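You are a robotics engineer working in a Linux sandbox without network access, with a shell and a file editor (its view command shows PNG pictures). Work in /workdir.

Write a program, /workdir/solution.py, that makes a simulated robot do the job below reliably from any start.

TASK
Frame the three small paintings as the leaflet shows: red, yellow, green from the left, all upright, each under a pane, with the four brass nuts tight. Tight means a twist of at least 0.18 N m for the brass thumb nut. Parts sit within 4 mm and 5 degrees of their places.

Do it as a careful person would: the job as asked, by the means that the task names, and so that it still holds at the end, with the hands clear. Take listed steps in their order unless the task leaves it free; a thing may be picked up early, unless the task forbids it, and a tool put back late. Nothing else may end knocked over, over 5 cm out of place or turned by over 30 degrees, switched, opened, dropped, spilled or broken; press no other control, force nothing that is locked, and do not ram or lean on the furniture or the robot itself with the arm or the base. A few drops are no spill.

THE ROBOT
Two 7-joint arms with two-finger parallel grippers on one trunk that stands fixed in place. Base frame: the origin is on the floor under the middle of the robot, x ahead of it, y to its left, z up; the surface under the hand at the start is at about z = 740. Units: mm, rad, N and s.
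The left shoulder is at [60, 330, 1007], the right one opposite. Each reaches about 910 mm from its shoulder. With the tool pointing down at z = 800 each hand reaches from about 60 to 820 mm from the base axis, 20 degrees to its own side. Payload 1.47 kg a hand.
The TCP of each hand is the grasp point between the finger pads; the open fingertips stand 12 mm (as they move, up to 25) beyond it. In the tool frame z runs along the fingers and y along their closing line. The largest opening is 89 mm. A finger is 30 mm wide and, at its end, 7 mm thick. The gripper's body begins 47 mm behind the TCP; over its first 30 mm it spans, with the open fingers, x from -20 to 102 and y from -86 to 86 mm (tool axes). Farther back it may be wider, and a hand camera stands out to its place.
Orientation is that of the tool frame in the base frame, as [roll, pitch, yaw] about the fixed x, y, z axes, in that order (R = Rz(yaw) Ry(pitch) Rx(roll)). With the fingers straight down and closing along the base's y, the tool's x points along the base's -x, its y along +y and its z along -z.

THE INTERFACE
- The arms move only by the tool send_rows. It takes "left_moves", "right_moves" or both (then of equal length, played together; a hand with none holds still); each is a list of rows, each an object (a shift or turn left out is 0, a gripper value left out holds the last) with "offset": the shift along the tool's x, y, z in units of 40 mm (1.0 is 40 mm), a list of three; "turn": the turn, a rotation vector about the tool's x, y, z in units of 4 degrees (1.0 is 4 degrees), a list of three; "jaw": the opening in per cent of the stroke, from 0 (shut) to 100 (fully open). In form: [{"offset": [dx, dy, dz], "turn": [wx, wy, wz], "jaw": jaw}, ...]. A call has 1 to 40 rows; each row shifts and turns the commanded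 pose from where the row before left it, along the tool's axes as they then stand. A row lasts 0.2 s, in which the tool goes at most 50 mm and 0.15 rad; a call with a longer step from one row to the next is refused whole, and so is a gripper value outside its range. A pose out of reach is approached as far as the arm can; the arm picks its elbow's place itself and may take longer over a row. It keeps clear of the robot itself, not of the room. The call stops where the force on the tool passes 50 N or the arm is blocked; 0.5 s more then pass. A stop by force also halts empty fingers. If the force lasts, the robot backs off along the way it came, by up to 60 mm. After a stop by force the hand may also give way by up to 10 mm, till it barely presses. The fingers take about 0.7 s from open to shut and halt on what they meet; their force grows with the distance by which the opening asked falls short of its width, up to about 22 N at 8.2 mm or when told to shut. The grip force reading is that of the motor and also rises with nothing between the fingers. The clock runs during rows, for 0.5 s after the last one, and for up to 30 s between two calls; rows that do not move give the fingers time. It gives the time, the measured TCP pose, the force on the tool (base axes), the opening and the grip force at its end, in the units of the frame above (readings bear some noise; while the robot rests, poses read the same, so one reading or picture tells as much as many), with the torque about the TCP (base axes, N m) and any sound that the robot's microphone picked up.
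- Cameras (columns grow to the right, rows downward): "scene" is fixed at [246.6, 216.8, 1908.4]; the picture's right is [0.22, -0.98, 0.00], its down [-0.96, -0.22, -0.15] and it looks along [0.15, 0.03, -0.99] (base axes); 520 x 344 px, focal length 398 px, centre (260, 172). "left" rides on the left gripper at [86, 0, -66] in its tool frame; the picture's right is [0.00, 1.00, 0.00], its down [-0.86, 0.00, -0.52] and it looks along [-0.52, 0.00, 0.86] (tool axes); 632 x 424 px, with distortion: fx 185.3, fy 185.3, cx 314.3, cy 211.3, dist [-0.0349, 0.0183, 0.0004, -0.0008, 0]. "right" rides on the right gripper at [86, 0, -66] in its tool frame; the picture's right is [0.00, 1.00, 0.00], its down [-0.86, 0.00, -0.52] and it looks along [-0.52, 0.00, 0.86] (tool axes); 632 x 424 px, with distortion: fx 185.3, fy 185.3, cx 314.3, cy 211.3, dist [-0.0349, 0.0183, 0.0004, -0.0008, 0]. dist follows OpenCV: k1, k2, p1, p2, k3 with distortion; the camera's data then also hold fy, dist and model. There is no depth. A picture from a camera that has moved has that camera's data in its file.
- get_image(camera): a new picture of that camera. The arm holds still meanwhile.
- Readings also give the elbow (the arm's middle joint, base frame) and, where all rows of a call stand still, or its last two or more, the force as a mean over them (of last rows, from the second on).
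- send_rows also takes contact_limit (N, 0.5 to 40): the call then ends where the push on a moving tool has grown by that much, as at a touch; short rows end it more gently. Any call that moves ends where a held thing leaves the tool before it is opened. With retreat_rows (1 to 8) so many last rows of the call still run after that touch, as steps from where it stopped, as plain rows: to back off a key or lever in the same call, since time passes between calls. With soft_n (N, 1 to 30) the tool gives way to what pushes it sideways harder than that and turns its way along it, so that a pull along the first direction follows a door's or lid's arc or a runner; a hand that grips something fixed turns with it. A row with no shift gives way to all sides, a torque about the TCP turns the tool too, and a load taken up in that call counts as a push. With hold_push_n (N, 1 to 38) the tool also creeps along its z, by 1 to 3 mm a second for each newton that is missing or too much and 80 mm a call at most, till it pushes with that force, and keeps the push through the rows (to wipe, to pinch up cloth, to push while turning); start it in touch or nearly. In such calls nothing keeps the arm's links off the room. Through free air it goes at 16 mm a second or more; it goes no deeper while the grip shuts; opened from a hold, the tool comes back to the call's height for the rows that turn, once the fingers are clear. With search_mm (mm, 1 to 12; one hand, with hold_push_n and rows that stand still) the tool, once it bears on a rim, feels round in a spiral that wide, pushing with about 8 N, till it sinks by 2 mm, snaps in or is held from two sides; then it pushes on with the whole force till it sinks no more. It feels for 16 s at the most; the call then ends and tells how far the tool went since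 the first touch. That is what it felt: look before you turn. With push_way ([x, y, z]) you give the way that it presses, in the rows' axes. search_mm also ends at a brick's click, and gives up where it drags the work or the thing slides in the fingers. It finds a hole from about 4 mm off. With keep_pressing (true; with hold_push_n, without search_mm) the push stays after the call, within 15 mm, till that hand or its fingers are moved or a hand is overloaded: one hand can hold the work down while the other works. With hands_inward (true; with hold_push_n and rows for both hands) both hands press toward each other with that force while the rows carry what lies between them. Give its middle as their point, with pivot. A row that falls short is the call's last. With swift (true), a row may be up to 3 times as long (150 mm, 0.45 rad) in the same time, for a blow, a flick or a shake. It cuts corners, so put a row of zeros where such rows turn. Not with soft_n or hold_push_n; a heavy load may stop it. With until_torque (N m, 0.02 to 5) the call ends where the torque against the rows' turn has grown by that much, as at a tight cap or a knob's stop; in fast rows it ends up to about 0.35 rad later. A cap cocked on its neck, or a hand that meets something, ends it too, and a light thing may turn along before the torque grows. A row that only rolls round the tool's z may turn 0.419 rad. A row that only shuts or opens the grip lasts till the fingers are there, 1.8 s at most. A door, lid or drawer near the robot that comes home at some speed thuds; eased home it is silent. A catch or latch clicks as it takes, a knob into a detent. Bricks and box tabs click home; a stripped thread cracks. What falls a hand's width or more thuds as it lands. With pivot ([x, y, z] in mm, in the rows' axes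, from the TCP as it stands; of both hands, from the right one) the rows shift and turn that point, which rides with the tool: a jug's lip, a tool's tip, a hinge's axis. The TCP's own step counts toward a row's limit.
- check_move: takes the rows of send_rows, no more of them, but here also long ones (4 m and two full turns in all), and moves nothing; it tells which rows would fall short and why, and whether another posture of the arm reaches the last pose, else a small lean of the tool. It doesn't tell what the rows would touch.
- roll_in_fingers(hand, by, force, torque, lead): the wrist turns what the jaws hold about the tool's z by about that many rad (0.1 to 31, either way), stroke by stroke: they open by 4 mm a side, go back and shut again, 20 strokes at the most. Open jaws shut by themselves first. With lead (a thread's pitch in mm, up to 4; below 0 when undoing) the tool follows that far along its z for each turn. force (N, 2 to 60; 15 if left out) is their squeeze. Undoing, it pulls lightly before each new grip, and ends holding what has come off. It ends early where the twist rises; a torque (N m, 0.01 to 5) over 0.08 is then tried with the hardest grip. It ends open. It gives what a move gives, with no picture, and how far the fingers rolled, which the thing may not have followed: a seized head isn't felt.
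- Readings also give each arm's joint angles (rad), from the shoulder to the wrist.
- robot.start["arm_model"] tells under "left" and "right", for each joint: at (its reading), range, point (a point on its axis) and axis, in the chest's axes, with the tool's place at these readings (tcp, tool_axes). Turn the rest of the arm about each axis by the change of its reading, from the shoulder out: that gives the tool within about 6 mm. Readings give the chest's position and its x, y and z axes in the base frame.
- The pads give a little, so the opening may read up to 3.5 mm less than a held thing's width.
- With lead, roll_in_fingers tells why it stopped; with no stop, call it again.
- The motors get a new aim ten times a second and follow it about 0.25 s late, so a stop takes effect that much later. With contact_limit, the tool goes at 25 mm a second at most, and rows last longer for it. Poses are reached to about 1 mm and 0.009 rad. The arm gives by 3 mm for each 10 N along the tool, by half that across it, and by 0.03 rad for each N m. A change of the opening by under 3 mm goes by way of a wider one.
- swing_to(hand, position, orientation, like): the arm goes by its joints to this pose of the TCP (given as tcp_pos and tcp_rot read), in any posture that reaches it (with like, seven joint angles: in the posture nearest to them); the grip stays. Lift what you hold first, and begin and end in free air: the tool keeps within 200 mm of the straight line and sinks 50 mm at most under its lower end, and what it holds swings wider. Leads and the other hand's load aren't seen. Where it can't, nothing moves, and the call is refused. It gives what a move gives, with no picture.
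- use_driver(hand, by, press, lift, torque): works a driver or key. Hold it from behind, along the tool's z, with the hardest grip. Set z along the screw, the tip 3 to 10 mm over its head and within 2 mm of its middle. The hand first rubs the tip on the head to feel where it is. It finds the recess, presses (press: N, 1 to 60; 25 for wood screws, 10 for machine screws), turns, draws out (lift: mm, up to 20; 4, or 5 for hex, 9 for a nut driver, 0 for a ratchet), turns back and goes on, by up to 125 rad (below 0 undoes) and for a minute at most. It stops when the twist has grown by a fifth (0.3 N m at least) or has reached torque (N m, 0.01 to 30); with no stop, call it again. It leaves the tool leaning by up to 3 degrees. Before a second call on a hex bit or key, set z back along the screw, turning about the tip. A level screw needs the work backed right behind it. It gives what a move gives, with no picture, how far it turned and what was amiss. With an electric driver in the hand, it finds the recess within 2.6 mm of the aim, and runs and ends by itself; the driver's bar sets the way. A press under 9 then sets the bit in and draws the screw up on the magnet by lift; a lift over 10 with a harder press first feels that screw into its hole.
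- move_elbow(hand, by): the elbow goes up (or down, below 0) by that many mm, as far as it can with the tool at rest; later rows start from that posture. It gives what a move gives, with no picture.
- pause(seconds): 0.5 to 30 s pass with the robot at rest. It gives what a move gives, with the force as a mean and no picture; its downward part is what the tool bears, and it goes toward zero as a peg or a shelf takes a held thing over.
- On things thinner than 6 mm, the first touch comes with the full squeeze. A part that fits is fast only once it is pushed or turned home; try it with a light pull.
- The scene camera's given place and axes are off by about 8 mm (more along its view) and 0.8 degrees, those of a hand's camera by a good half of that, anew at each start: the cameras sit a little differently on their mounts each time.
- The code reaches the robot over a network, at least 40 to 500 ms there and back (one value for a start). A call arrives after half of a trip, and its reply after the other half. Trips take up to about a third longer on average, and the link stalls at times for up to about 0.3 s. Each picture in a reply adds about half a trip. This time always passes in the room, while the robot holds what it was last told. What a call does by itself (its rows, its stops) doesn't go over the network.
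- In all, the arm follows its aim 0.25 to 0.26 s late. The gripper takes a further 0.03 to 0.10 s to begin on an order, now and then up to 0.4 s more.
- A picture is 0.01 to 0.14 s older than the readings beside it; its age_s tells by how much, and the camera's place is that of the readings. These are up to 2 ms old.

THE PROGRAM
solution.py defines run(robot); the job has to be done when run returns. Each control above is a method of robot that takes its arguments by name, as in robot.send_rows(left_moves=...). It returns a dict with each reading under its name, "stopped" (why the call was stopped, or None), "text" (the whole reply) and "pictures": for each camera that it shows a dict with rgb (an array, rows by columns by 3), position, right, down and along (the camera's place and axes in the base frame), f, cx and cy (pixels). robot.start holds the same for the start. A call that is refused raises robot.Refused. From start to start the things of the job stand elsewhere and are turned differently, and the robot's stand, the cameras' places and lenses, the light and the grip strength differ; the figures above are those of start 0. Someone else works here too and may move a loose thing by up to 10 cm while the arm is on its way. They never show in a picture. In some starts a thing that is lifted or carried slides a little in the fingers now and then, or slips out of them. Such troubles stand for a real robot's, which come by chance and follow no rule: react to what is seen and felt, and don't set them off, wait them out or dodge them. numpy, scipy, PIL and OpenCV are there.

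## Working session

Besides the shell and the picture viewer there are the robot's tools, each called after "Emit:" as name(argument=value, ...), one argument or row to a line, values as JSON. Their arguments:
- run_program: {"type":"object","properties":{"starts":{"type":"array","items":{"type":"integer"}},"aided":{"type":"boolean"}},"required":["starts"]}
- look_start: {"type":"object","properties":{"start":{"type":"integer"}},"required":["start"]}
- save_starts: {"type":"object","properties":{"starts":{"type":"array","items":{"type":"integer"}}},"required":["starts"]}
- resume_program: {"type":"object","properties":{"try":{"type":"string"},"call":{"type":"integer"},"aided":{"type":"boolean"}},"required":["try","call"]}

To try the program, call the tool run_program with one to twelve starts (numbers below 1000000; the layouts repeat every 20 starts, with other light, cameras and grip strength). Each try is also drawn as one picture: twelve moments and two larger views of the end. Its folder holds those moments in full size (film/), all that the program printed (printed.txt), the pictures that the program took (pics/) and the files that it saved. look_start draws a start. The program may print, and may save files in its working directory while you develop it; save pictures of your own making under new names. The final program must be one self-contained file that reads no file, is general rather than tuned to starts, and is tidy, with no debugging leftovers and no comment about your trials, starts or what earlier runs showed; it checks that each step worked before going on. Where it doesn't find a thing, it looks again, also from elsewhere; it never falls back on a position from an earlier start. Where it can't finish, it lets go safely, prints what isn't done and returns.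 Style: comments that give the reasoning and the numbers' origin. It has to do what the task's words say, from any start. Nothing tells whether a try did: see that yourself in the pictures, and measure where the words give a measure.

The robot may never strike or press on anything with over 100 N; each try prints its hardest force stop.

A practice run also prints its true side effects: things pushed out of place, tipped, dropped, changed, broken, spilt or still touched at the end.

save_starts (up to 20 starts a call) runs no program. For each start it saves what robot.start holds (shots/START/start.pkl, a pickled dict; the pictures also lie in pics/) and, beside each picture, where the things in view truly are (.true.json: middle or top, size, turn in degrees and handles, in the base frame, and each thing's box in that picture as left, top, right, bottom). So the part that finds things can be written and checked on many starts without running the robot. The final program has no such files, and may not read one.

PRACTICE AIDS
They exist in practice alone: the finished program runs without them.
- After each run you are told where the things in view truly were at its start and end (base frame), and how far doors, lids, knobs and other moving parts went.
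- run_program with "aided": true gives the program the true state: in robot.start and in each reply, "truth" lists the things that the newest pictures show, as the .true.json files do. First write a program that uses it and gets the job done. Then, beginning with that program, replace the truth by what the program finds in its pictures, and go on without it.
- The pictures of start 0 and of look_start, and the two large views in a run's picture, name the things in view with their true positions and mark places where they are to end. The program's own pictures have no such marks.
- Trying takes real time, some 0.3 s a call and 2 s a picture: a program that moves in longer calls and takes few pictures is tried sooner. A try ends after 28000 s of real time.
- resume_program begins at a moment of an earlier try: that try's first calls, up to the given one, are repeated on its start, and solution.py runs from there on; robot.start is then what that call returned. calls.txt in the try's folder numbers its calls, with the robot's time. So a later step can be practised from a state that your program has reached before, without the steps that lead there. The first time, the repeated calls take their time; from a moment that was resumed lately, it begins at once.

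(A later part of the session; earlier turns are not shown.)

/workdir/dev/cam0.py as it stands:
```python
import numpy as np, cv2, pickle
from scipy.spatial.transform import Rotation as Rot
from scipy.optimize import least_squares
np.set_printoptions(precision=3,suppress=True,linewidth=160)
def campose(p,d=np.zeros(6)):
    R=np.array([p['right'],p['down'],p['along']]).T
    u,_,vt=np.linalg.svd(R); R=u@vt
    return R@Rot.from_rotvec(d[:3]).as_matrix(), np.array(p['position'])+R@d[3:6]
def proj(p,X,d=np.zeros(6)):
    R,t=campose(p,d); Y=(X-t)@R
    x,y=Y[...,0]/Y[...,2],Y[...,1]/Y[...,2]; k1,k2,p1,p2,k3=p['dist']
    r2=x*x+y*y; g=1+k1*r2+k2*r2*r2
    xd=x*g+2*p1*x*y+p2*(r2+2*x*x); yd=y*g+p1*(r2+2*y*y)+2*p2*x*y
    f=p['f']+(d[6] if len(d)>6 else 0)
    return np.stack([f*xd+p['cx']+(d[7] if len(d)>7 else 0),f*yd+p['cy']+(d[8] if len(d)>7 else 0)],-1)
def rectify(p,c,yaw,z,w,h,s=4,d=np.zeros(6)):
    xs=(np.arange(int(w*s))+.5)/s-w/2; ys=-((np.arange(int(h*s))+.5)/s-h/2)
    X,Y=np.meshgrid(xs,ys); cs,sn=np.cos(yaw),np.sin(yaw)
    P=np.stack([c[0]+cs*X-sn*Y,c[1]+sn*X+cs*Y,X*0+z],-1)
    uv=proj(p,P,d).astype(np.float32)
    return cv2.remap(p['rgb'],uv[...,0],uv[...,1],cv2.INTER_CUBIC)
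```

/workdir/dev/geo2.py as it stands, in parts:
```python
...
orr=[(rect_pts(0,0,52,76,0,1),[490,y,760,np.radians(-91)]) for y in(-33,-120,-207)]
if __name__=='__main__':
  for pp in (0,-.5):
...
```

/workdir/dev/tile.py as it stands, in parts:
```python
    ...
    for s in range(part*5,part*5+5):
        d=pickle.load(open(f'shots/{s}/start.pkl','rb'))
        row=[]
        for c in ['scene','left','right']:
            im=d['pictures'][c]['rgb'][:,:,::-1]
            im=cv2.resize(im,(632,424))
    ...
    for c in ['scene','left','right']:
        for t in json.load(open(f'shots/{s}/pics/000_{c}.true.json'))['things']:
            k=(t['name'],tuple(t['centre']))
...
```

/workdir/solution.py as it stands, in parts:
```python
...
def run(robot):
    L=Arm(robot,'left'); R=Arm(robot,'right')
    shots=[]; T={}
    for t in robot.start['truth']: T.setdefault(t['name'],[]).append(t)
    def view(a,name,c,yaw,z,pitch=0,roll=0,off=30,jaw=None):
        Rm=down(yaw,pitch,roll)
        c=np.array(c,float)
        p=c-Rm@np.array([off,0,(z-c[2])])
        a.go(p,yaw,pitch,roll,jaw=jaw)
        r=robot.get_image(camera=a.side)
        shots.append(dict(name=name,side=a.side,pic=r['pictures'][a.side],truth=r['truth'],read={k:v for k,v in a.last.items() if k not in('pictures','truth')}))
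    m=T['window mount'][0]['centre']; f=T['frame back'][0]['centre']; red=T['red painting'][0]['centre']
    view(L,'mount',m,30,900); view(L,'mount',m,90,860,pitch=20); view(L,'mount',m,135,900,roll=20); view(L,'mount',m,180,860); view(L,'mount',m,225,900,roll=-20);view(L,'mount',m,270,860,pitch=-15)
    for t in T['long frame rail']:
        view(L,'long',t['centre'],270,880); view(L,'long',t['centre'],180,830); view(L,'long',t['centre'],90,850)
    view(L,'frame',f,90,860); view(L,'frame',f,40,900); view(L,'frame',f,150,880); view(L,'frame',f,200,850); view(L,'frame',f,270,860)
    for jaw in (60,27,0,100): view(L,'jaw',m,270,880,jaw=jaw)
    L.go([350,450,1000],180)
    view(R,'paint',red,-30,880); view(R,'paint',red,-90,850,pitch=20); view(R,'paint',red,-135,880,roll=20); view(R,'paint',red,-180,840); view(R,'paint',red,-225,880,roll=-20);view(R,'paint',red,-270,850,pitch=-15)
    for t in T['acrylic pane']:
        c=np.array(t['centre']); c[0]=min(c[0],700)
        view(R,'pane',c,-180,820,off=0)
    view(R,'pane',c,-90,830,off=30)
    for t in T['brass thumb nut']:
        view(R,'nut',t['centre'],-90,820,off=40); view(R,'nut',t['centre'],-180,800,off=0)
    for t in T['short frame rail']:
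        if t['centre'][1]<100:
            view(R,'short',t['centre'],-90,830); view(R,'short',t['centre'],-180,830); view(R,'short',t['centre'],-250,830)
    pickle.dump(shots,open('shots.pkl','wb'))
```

View /workdir/view/t.png

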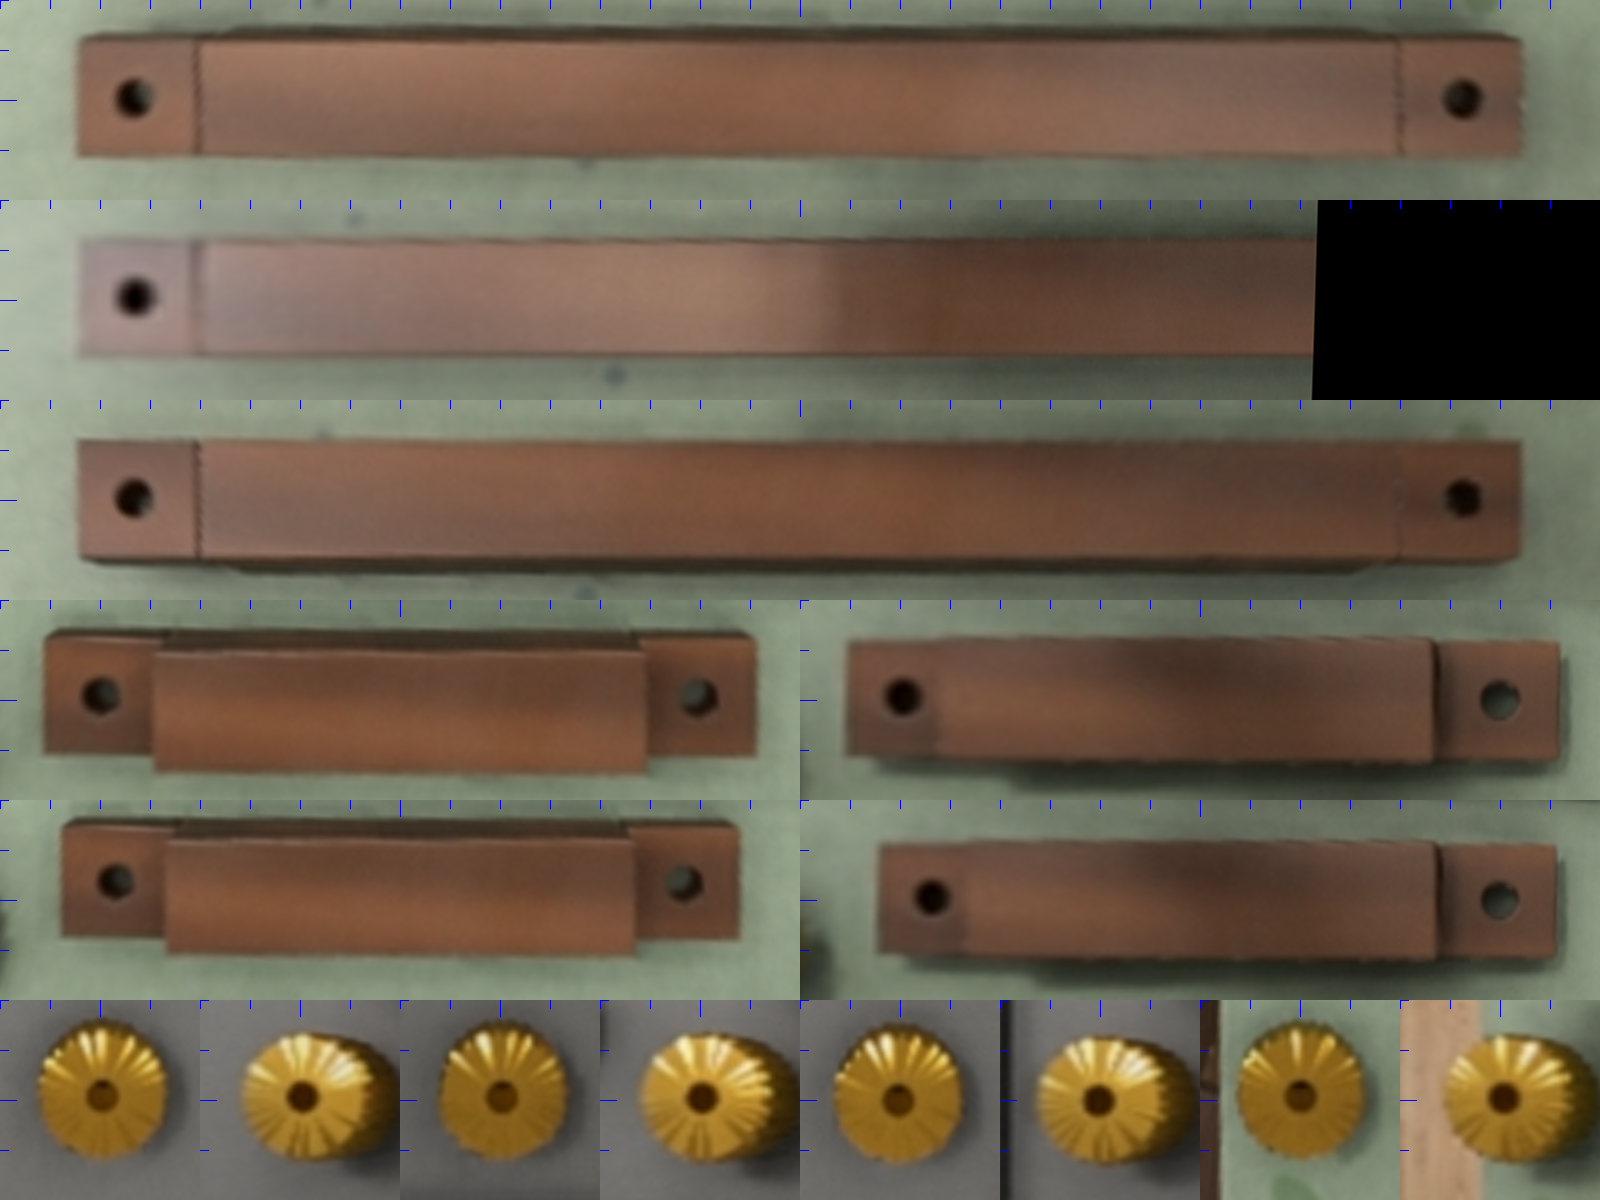

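View /workdir/view/t2.png

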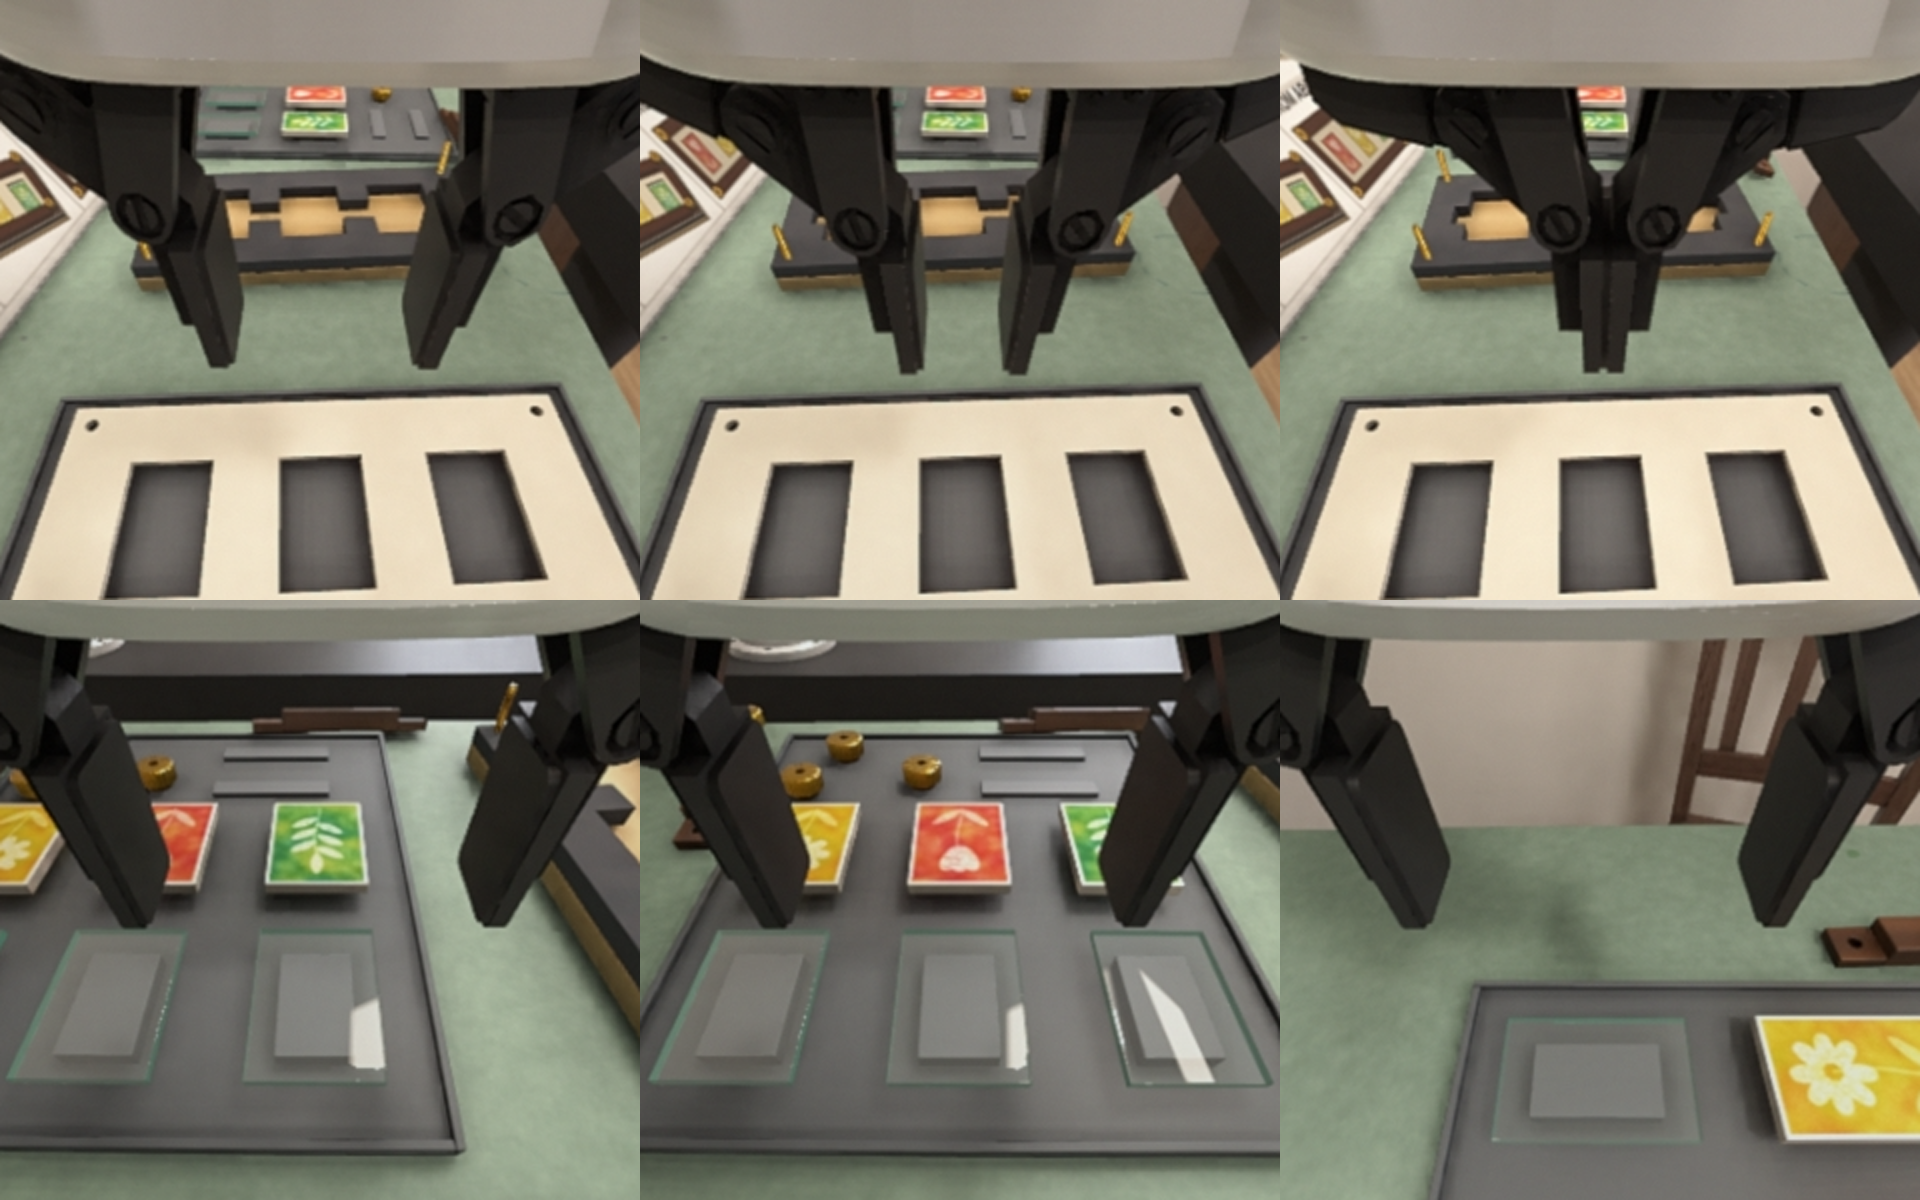

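```bash
cd /workdir
cat > dev/lay.py <<'E'
import sys,json; sys.path.insert(0,'dev')
from cam0 import *
def truth(s):
    th={}
    for c in ['scene','left','right']:
        for t in json.load(open(f'shots/{s}/pics/000_{c}.true.json'))['things']: th[(t['name'],tuple(t['centre']))]=t
    return list(th.values())
if __name__=='__main__':
  ims=[]
  for s in range(20):
    d=pickle.load(open(f'shots/{s}/start.pkl','rb')); T=truth(s)
    f=[t for t in T if t['name']=='frame back'][0]; R=Rot.from_euler('z',f['yaw'],degrees=True).as_matrix()[:2,:2]; c=np.array(f['centre'][:2])
    dist=lambda p:(int(np.hypot(p[0]-60,p[1]-330)),int(np.hypot(p[0]-60,p[1]+330)))
    print(s,'studs',[dist(c+R@[a*133,b*60]) for a in(-1,1) for b in(-1,1)],'pockets',[dist(c+R@[a*82,0]) for a in(-1,0,1)])
    im=rectify(d['pictures']['left'],[600,130],-np.pi/2,740,900,760,.42)
    cv2.putText(im,str(s),(3,15),0,.6,(255,0,0),2)
    for x in range(300,1000,100): cv2.line(im,(0,int((980-x)*.42)),(10,int((980-x)*.42)),(255,0,0))
    ims.append(im)
  cv2.imwrite('view/t.png',np.vstack([np.hstack(ims[i*5:i*5+5]) for i in range(4)])[:,:,::-1])
E
python3 dev/lay.py
```

```text
0 studs [(568, 800), (608, 728), (317, 622), (384, 526)] pockets [(538, 722), (462, 661), (390, 605)]
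1 studs [(524, 785), (643, 869), (619, 612), (723, 716)] pockets [(592, 791), (614, 737), (646, 690)]
2 studs [(562, 715), (570, 611), (297, 640), (312, 520)] pockets [(512, 639), (431, 608), (349, 588)]
3 studs [(519, 541), (430, 600), (712, 792), (650, 833)] pockets [(508, 613), (570, 687), (636, 763)]
4 studs [(396, 454), (296, 539), (572, 680), (508, 739)] pockets [(375, 532), (432, 596), (496, 664)]
5 studs [(401, 593), (428, 713), (667, 670), (683, 778)] pockets [(460, 659), (541, 676), (622, 703)]
6 studs [(649, 783), (686, 709), (394, 609), (451, 511)] pockets [(617, 705), (540, 644), (465, 589)]
7 studs [(481, 678), (596, 763), (621, 513), (713, 621)] pockets [(555, 685), (591, 634), (635, 590)]
8 studs [(423, 562), (347, 641), (637, 792), (589, 850)] pockets [(423, 639), (492, 705), (564, 775)]
9 studs [(423, 773), (543, 843), (503, 566), (607, 658)] pockets [(486, 765), (502, 703), (531, 644)]
10 studs [(531, 603), (490, 693), (778, 815), (751, 883)] pockets [(555, 682), (634, 742), (713, 806)]
11 studs [(483, 631), (454, 728), (738, 828), (719, 903)] pockets [(515, 710), (595, 765), (675, 825)]
12 studs [(440, 818), (560, 897), (522, 631), (627, 732)] pockets [(504, 819), (521, 762), (550, 710)]
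13 studs [(508, 825), (628, 903), (573, 634), (682, 731)] pockets [(570, 825), (583, 766), (607, 712)]
14 studs [(642, 663), (555, 553), (514, 798), (401, 709)] pockets [(563, 629), (515, 671), (476, 719)]
15 studs [(456, 837), (575, 906), (501, 627), (612, 717)] pockets [(513, 829), (519, 766), (538, 706)]
16 studs [(549, 726), (597, 651), (307, 560), (385, 458)] pockets [(524, 648), (451, 589), (383, 537)]
17 studs [(507, 790), (545, 711), (253, 627), (322, 525)] pockets [(475, 711), (399, 654), (326, 603)]
18 studs [(458, 744), (577, 821), (559, 554), (661, 653)] pockets [(526, 743), (549, 685), (583, 632)]
19 studs [(520, 800), (640, 873), (582, 599), (692, 694)] pockets [(582, 795), (594, 734), (617, 678)]
```

View /workdir/view/t.png

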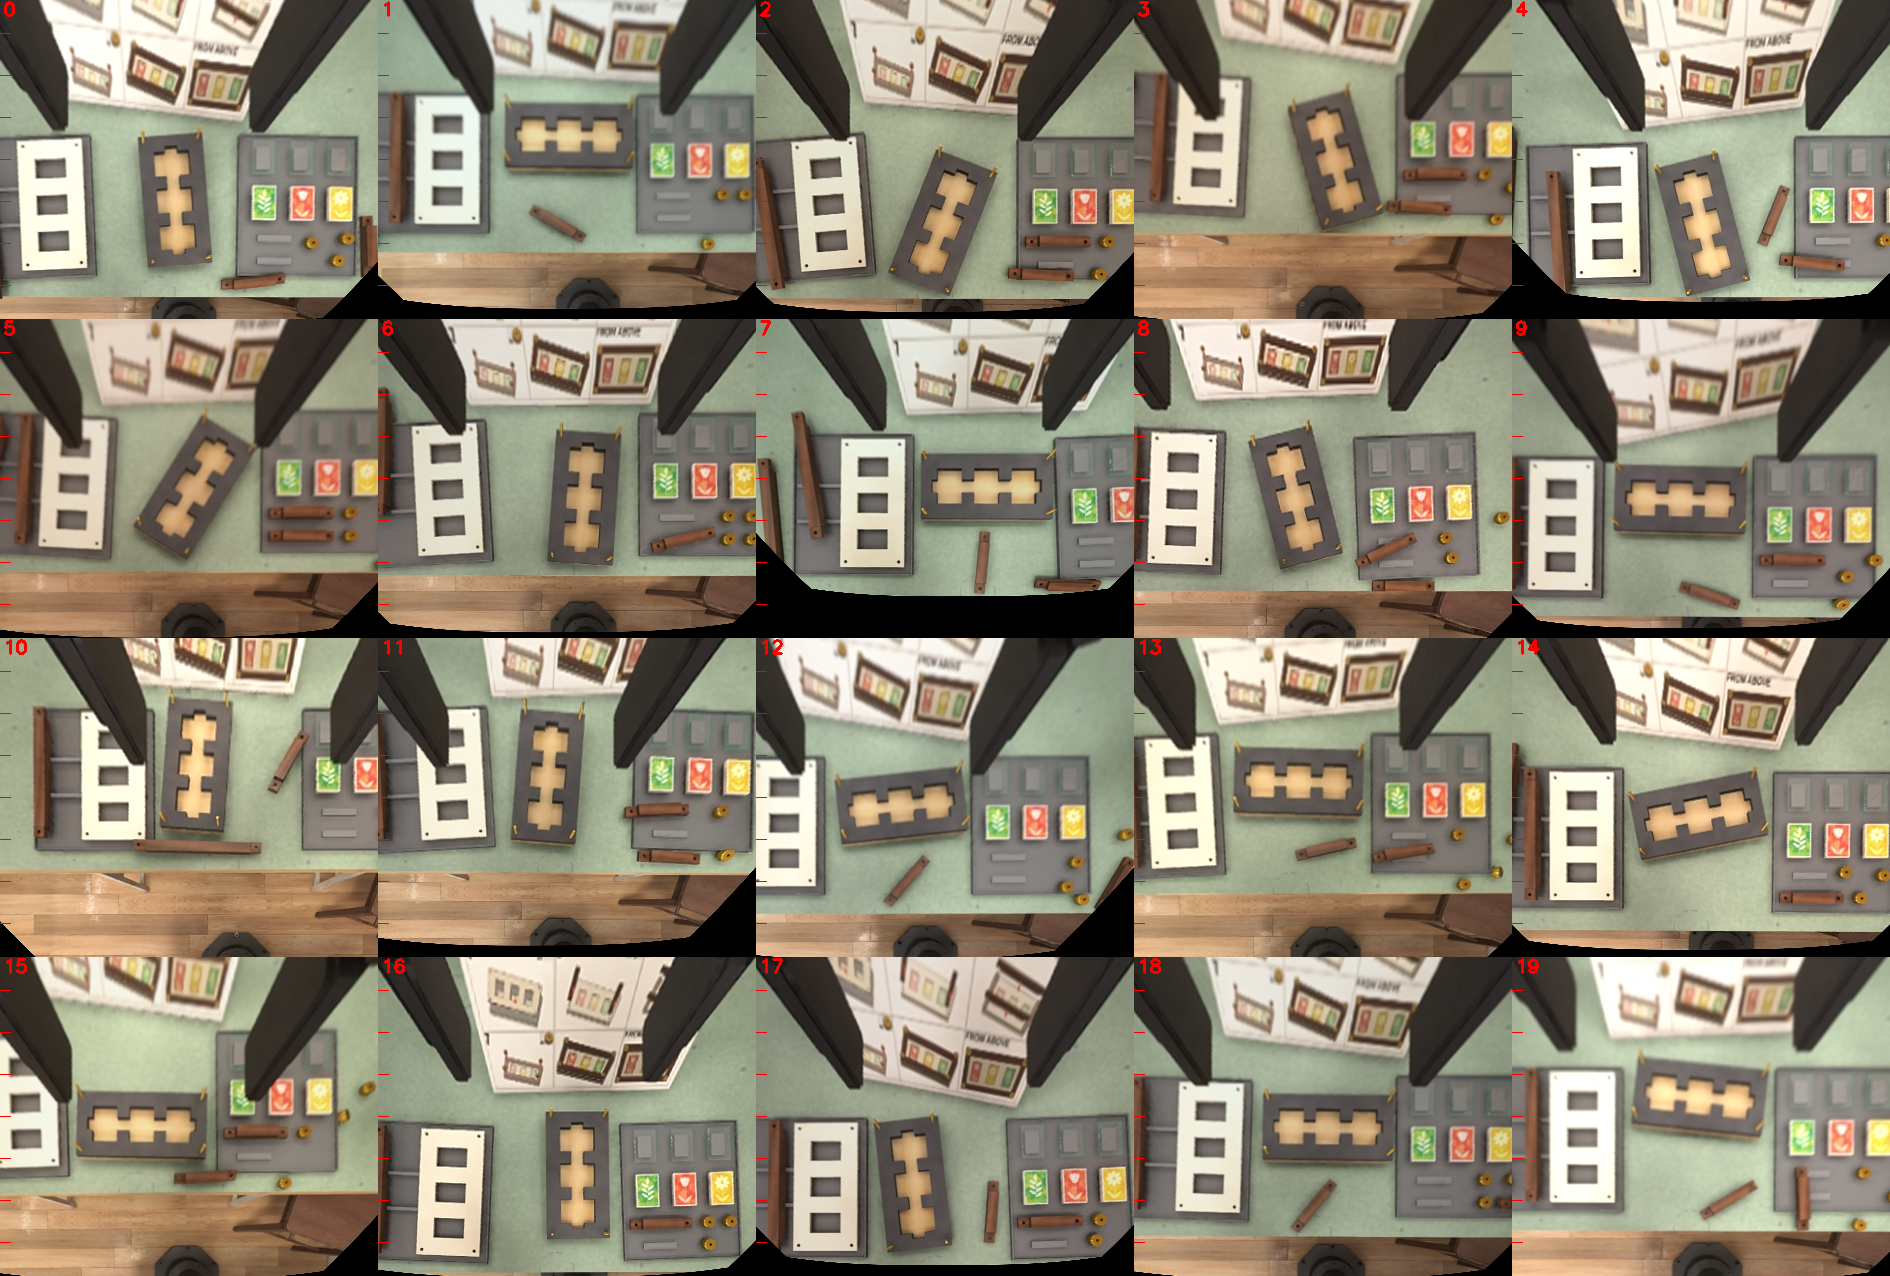

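```bash
cd /workdir
cat > dev/armlib.py <<'E'
import numpy as np, pickle
from scipy.spatial.transform import Rotation as Rot
np.set_printoptions(precision=2,suppress=True,linewidth=200)
def down(yaw_deg=0, pitch=0, roll=0):
    return (Rot.from_euler('z',yaw_deg,degrees=True)*Rot.from_euler('y',pitch,degrees=True)*Rot.from_euler('x',roll,degrees=True)*Rot.from_euler('xyz',[np.pi,0,np.pi])).as_matrix()
def tip(w): return 12.1+np.sqrt(55**2-(35.465-(88.7-w)/2)**2)-42.039
class Arm:
    def __init__(s,robot,side):
        s.r=robot; s.side=side; s.last=robot.start
        s.cp,s.cR=s.pose(); s.a=np.array([np.degrees(np.arctan2(-s.cR[1,0],-s.cR[0,0])),0,0])
        if s.a[0]<-5 and side=='left': s.a[0]+=360
        if s.a[0]>5 and side=='right': s.a[0]-=360
    def pose(s):
        return np.array(s.last[s.side+'_tcp_pos']), Rot.from_euler('xyz',s.last[s.side+'_tcp_rot']).as_matrix()
    def rep(s,tag):
        q,R=s.pose(); l=s.last
        print(tag,'t',l['clock'],'at',q,'err',q-s.cp,np.degrees(Rot.from_matrix(R@s.cR.T).as_rotvec()),'w',l[s.side+'_width'],l[s.side+'_gripper_force'],'F',l.get(s.side+'_mean force',l[s.side+'_wrist_force']),l[s.side+'_torque'],(l['stopped'] or '')[:110],[x for x in l['text'].split('\n') if 'sound' in x or 'hear' in x])
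    def go(s,p,yaw=None,pitch=0,roll=0,step=40,quiet=True,**kw):
        p=np.array(p,float); p0=s.cp; a0=s.a; a1=np.array([yaw,pitch,roll],float) if yaw is not None else s.a
        n=int(max(1,np.ceil(np.linalg.norm(p-p0)/step),np.ceil(np.linalg.norm(a1-a0)/7)))
        rows=[]; Rc=s.cR
        for i in range(n):
            Rn=down(*(a0+(a1-a0)*(i+1)/n))
            rows.append({'offset':list(Rc.T@(p-p0)/n/40),'turn':list(np.degrees(Rot.from_matrix(Rc.T@Rn).as_rotvec())/4)}); Rc=Rn
        for i in range(0,len(rows),40):
            s.last=s.r.send_rows(**{s.side+'_moves':rows[i:i+40]},**kw)
        s.cp,s.cR,s.a=p,Rc,a1
        if s.last['stopped']:
            u=(p-p0)/np.linalg.norm(p-p0); s.cp=p0+u*((s.pose()[0]-p0)@u)
        if not quiet or s.last['stopped']: s.rep('go')
    def exact(s,p,yaw=None,pitch=0,roll=0):
        s.go(p,yaw,pitch,roll); p=np.array(p,float)
        for k in range(4):
            e=p-s.pose()[0]
            if np.linalg.norm(e)<.35: break
            s.go(p+[0,0,.01*(k+1)] if k==0 else s.cp+e)
        print('  exact',k,p-s.pose()[0],s.cp-p)
    def jaw(s,w):
        s.last=s.r.send_rows(**{s.side+'_moves':[{'jaw':w/88.7*100}]}); s.rep('jaw %.0f'%w)
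    def pause(s,t=.5):
        s.last=s.r.pause(seconds=t); s.rep('pause')
    def pic(s,name,show=()):
        r=s.r.get_image(camera=s.side); SH[name]=r['pictures'][s.side]
        for t in r.get('truth',[]):
            if t['name'] in show: print('   TRUE',t['name'],t['centre'],t['yaw'],t['tilt'],t['foot_top_z'])
        pickle.dump(SH,open('shots.pkl','wb'))
SH={}
E
cat dev/armlib.py > solution.py; cat >> solution.py <<'E'
def run(robot):
    L=Arm(robot,'left'); R=Arm(robot,'right')
    R.go([350,-450,1050],0)
    fy=4.74; fc=np.array([493.7,169.45]); Rf=Rot.from_euler('z',fy,degrees=True).as_matrix()[:2,:2]
    F=lambda a,b: fc+Rf@[a,b]
    L.jaw(53)
    L.go([*F(0,0),850],270+fy); L.exact([*F(0,0),795]); L.go([*F(0,0),774],step=1.5,contact_limit=3); L.pause(); print('tip z',L.pose()[0][2]-tip(53))
    L.go([*F(0,0),850])
    def move(name,p,ztop,depth,w,yaw0,q,yaw1,zgoal,opening=10):
        print('==',name)
        L.go([*L.cp[:2],850]); L.go([*p,850],yaw0); L.jaw(w+opening)
        z=ztop-depth+tip(w)
        L.exact([*p,z+12]); L.go([*p,z],step=2,contact_limit=4); L.exact([*p,z]); L.jaw(0); L.pic(name+'_g')
        L.go([*p,z+55],step=15); L.go([*q,z+55],yaw1,step=25); L.pic(name+'_h',[name])
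        L.exact([*q,zgoal+(z-ztop)]); L.pic(name+'_p',[name])
        return z-ztop
    def drop(name,dz,w):
        L.go(L.cp-[0,0,dz],step=1,contact_limit=3,quiet=False); L.pause(); print('tip z',L.pose()[0][2]-tip(w)); L.pic(name+'_d',[name])
        L.jaw(w+4); L.go(L.cp+[0,0,50],step=20,quiet=False); L.pic(name+'_e',[name,'frame back'])
    move('green painting',[491.2,-32.9],760,3,52,179.53,F(82,0),270+fy,775); drop('green painting',14,52)
    move('red painting',[490.45,-119.7],760,3,52,179.53,F(-82,0),270+fy,775); drop('red painting',14,52)
    move('acrylic pane',[596.1,-33.8],758,2.5,52,179.53,F(82,0),270+fy,773); drop('acrylic pane',12,52)
    m=np.array([484.2,445.05]); Rm=Rot.from_euler('z',2.75,degrees=True).as_matrix()[:2,:2]
    move('window mount',m+Rm@[41,0],758,5,36,92.75,F(41,0),90+fy,798); drop('window mount',34,36)
    move('short frame rail',[396.2,-288.6],754,11,24,182,F(-133,0),270+fy,808); drop('short frame rail',30,24)
    move('long frame rail',[470,679],754,11,24,182,F(0,60),180+fy,808); drop('long frame rail',30,24)
    move('brass thumb nut',[401,-145],760,11,25,120,F(-133,60),120,808)
    L.go(L.cp-[0,0,10],step=1,contact_limit=3,quiet=False); L.pause(); L.pic('nut_on',['brass thumb nut'])
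    for k in range(2):
        L.last=robot.roll_in_fingers(hand='left',by=12,lead=1.0,torque=0.25); print(L.last['text']); L.pic('nut%d'%k,['brass thumb nut','frame back'])
E
```

```text
(no output)
```

Emit:
run_program(
  starts=[0],
  aided=true,
)

```text
start 0: the program ran to its end; ended at 345 s after 227 calls; force stops 0; side effects: none; picture: runs/006_start0/film.png
truly, at the start (base frame, mm): frame back middle [494.0, 169.0, 765.0], turned -175.0 degrees; red painting middle [490.0, -120.0, 757.0], turned -91.0 degrees; acrylic pane middle [596.0, -34.0, 756.0], turned -91.0 degrees; yellow painting middle [490.0, -207.0, 757.0], turned -91.0 degrees; acrylic pane middle [595.0, -121.0, 756.0], turned -91.0 degrees; green painting middle [491.0, -33.0, 757.0], turned -91.0 degrees; acrylic pane middle [595.0, -208.0, 756.0], turned -91.0 degrees; window mount middle [484.0, 445.0, 756.0], turned 3.0 degrees; short frame rail middle [312.0, -13.0, 753.0], turned 97.0 degrees; long frame rail middle [470.0, 679.0, 747.0], turned 2.0 degrees; short frame rail middle [396.0, -289.0, 747.0], turned 2.0 degrees; long frame rail middle [415.0, 582.0, 760.0], turned 6.0 degrees; brass thumb nut middle [401.0, -145.0, 753.0], turned -78.0 degrees; brass thumb nut middle [411.0, -226.0, 753.0], turned 89.0 degrees; brass thumb nut middle [361.0, -204.0, 753.0], turned -68.0 degrees; brass thumb nut middle [293.0, -302.0, 747.0], turned 44.0 degrees
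truly, at the end (base frame, mm): frame back middle [493.0, 169.0, 765.0], turned -175.0 degrees; red painting middle [411.0, 162.0, 757.0], turned 5.0 degrees; acrylic pane middle [575.0, 175.0, 756.0], turned 5.0 degrees; yellow painting middle [490.0, -207.0, 757.0], turned -91.0 degrees; acrylic pane middle [595.0, -121.0, 756.0], turned -91.0 degrees; green painting middle [491.0, -30.0, 757.0], turned -90.0 degrees; acrylic pane middle [595.0, -208.0, 756.0], turned -91.0 degrees; window mount middle [493.0, 169.0, 767.0], turned 5.0 degrees; short frame rail middle [312.0, -13.0, 753.0], turned 97.0 degrees; long frame rail middle [487.0, 229.0, 776.0], turned 5.0 degrees; short frame rail middle [360.0, 158.0, 776.0], turned 95.0 degrees; long frame rail middle [415.0, 582.0, 760.0], turned 6.0 degrees; brass thumb nut middle [356.0, 218.0, 792.0], turned -15.0 degrees; brass thumb nut middle [411.0, -226.0, 753.0], turned 89.0 degrees; brass thumb nut middle [361.0, -204.0, 753.0], turned -68.0 degrees; brass thumb nut middle [293.0, -302.0, 747.0], turned 44.0 degrees
thumb nut [411.0, -226.0, 753.0] 89.0 0 [746.0, 760.0]
   TRUE brass thumb nut [361.0, -204.0, 753.0] -68.0 0 [746.0, 760.0]
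   TRUE brass thumb nut [293.0, -302.0, 747.0] 44.0 0 [740.0, 754.0]
clock: 296.2
left_tcp_pos: [355.6, 218.1, 814.8]
left_tcp_rot: [-3.138, 0.002, 2.644]
left_wrist_force: [-0.5, 0.4, -0.2]
left_mean force: [-0.05, -0.08, -0.15]
left_torque: [-0.02, -0.03, 0.03]
left_width: 39.4
left_gripper_force: 0.1
left_joint angles: [1.042, -0.29, -0.735, 2.77, -0.332, 0.613, -3.037]
left_elbow: [66.5, 390.6, 1300.3]
right_tcp_pos: [350.8, -449.1, 1050.0]
right_tcp_rot: [-3.142, 0.0, 3.141]
right_wrist_force: [0.4, -0.4, -0.1]
right_mean force: [-0.21, 0.05, -0.05]
right_torque: [-0.01, 0.02, -0.02]
right_width: 88.7
right_gripper_force: 0.1
right_joint angles: [0.986, -1.08, -0.805, 2.251, -0.703, 1.749, -2.763]
right_elbow: [-44.3, -551.2, 1177.2]
chest position: [-0.1, 0.0, 1007.0]
chest axes: [[1.0, 0.0, 0.0], [0.0, 1.0, 0.0], [0.0, 0.0, 1.0]]
fingers rolled: 12.008
strokes: 5
   TRUE frame back [493.0, 169.0, 765.0] -175.0 0 [740.0, 790.0]
   TRUE brass thumb nut [356.0, 218.0, 794.0] -47.0 0 [787.0, 801.0]
   TRUE brass thumb nut [411.0, -226.0, 753.0] 89.0 0 [746.0, 760.0]
   TRUE brass thumb nut [361.0, -204.0, 753.0] -68.0 0 [746.0, 760.0]
   TRUE brass thumb nut [293.0, -302.0, 747.0] 44.0 0 [740.0, 754.0]
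clock: 344.8
left_tcp_pos: [355.7, 218.2, 812.9]
left_tcp_rot: [-3.14, -0.004, -3.075]
left_wrist_force: [-0.7, -0.2, 0.8]
left_mean force: [0.18, -0.02, -0.04]
left_torque: [0.0, 0.04, 0.01]
left_width: 40.1
left_gripper_force: 0.0
left_joint angles: [0.944, -0.26, -0.628, 2.773, -0.265, 0.599, -2.522]
left_elbow: [62.2, 374.4, 1301.8]
right_tcp_pos: [350.8, -449.1, 1050.0]
right_tcp_rot: [-3.142, 0.0, 3.141]
right_wrist_force: [0.1, 0.0, 0.3]
right_mean force: [-0.12, 0.06, -0.05]
right_torque: [0.02, 0.01, 0.0]
right_width: 88.7
right_gripper_force: 0.1
right_joint angles: [0.986, -1.079, -0.805, 2.251, -0.702, 1.749, -2.763]
right_elbow: [-44.3, -551.2, 1177.2]
chest position: [-0.1, 0.0, 1007.0]
chest axes: [[1.0, 0.0, 0.0], [0.0, 1.0, 0.0], [0.0, 0.0, 1.0]]
fingers rolled: 12.008
strokes: 5
   TRUE frame back [493.0, 169.0, 765.0] -175.0 0 [740.0, 790.0]
   TRUE brass thumb nut [356.0, 218.0, 792.0] -15.0 0 [785.0, 799.0]
   TRUE brass thumb nut [411.0, -226.0, 753.0] 89.0 0 [746.0, 760.0]
   TRUE brass thumb nut [361.0, -204.0, 753.0] -68.0 0 [746.0, 760.0]
   TRUE brass thumb nut [293.0, -302.0, 747.0] 44.0 0 [740.0, 754.0]
```

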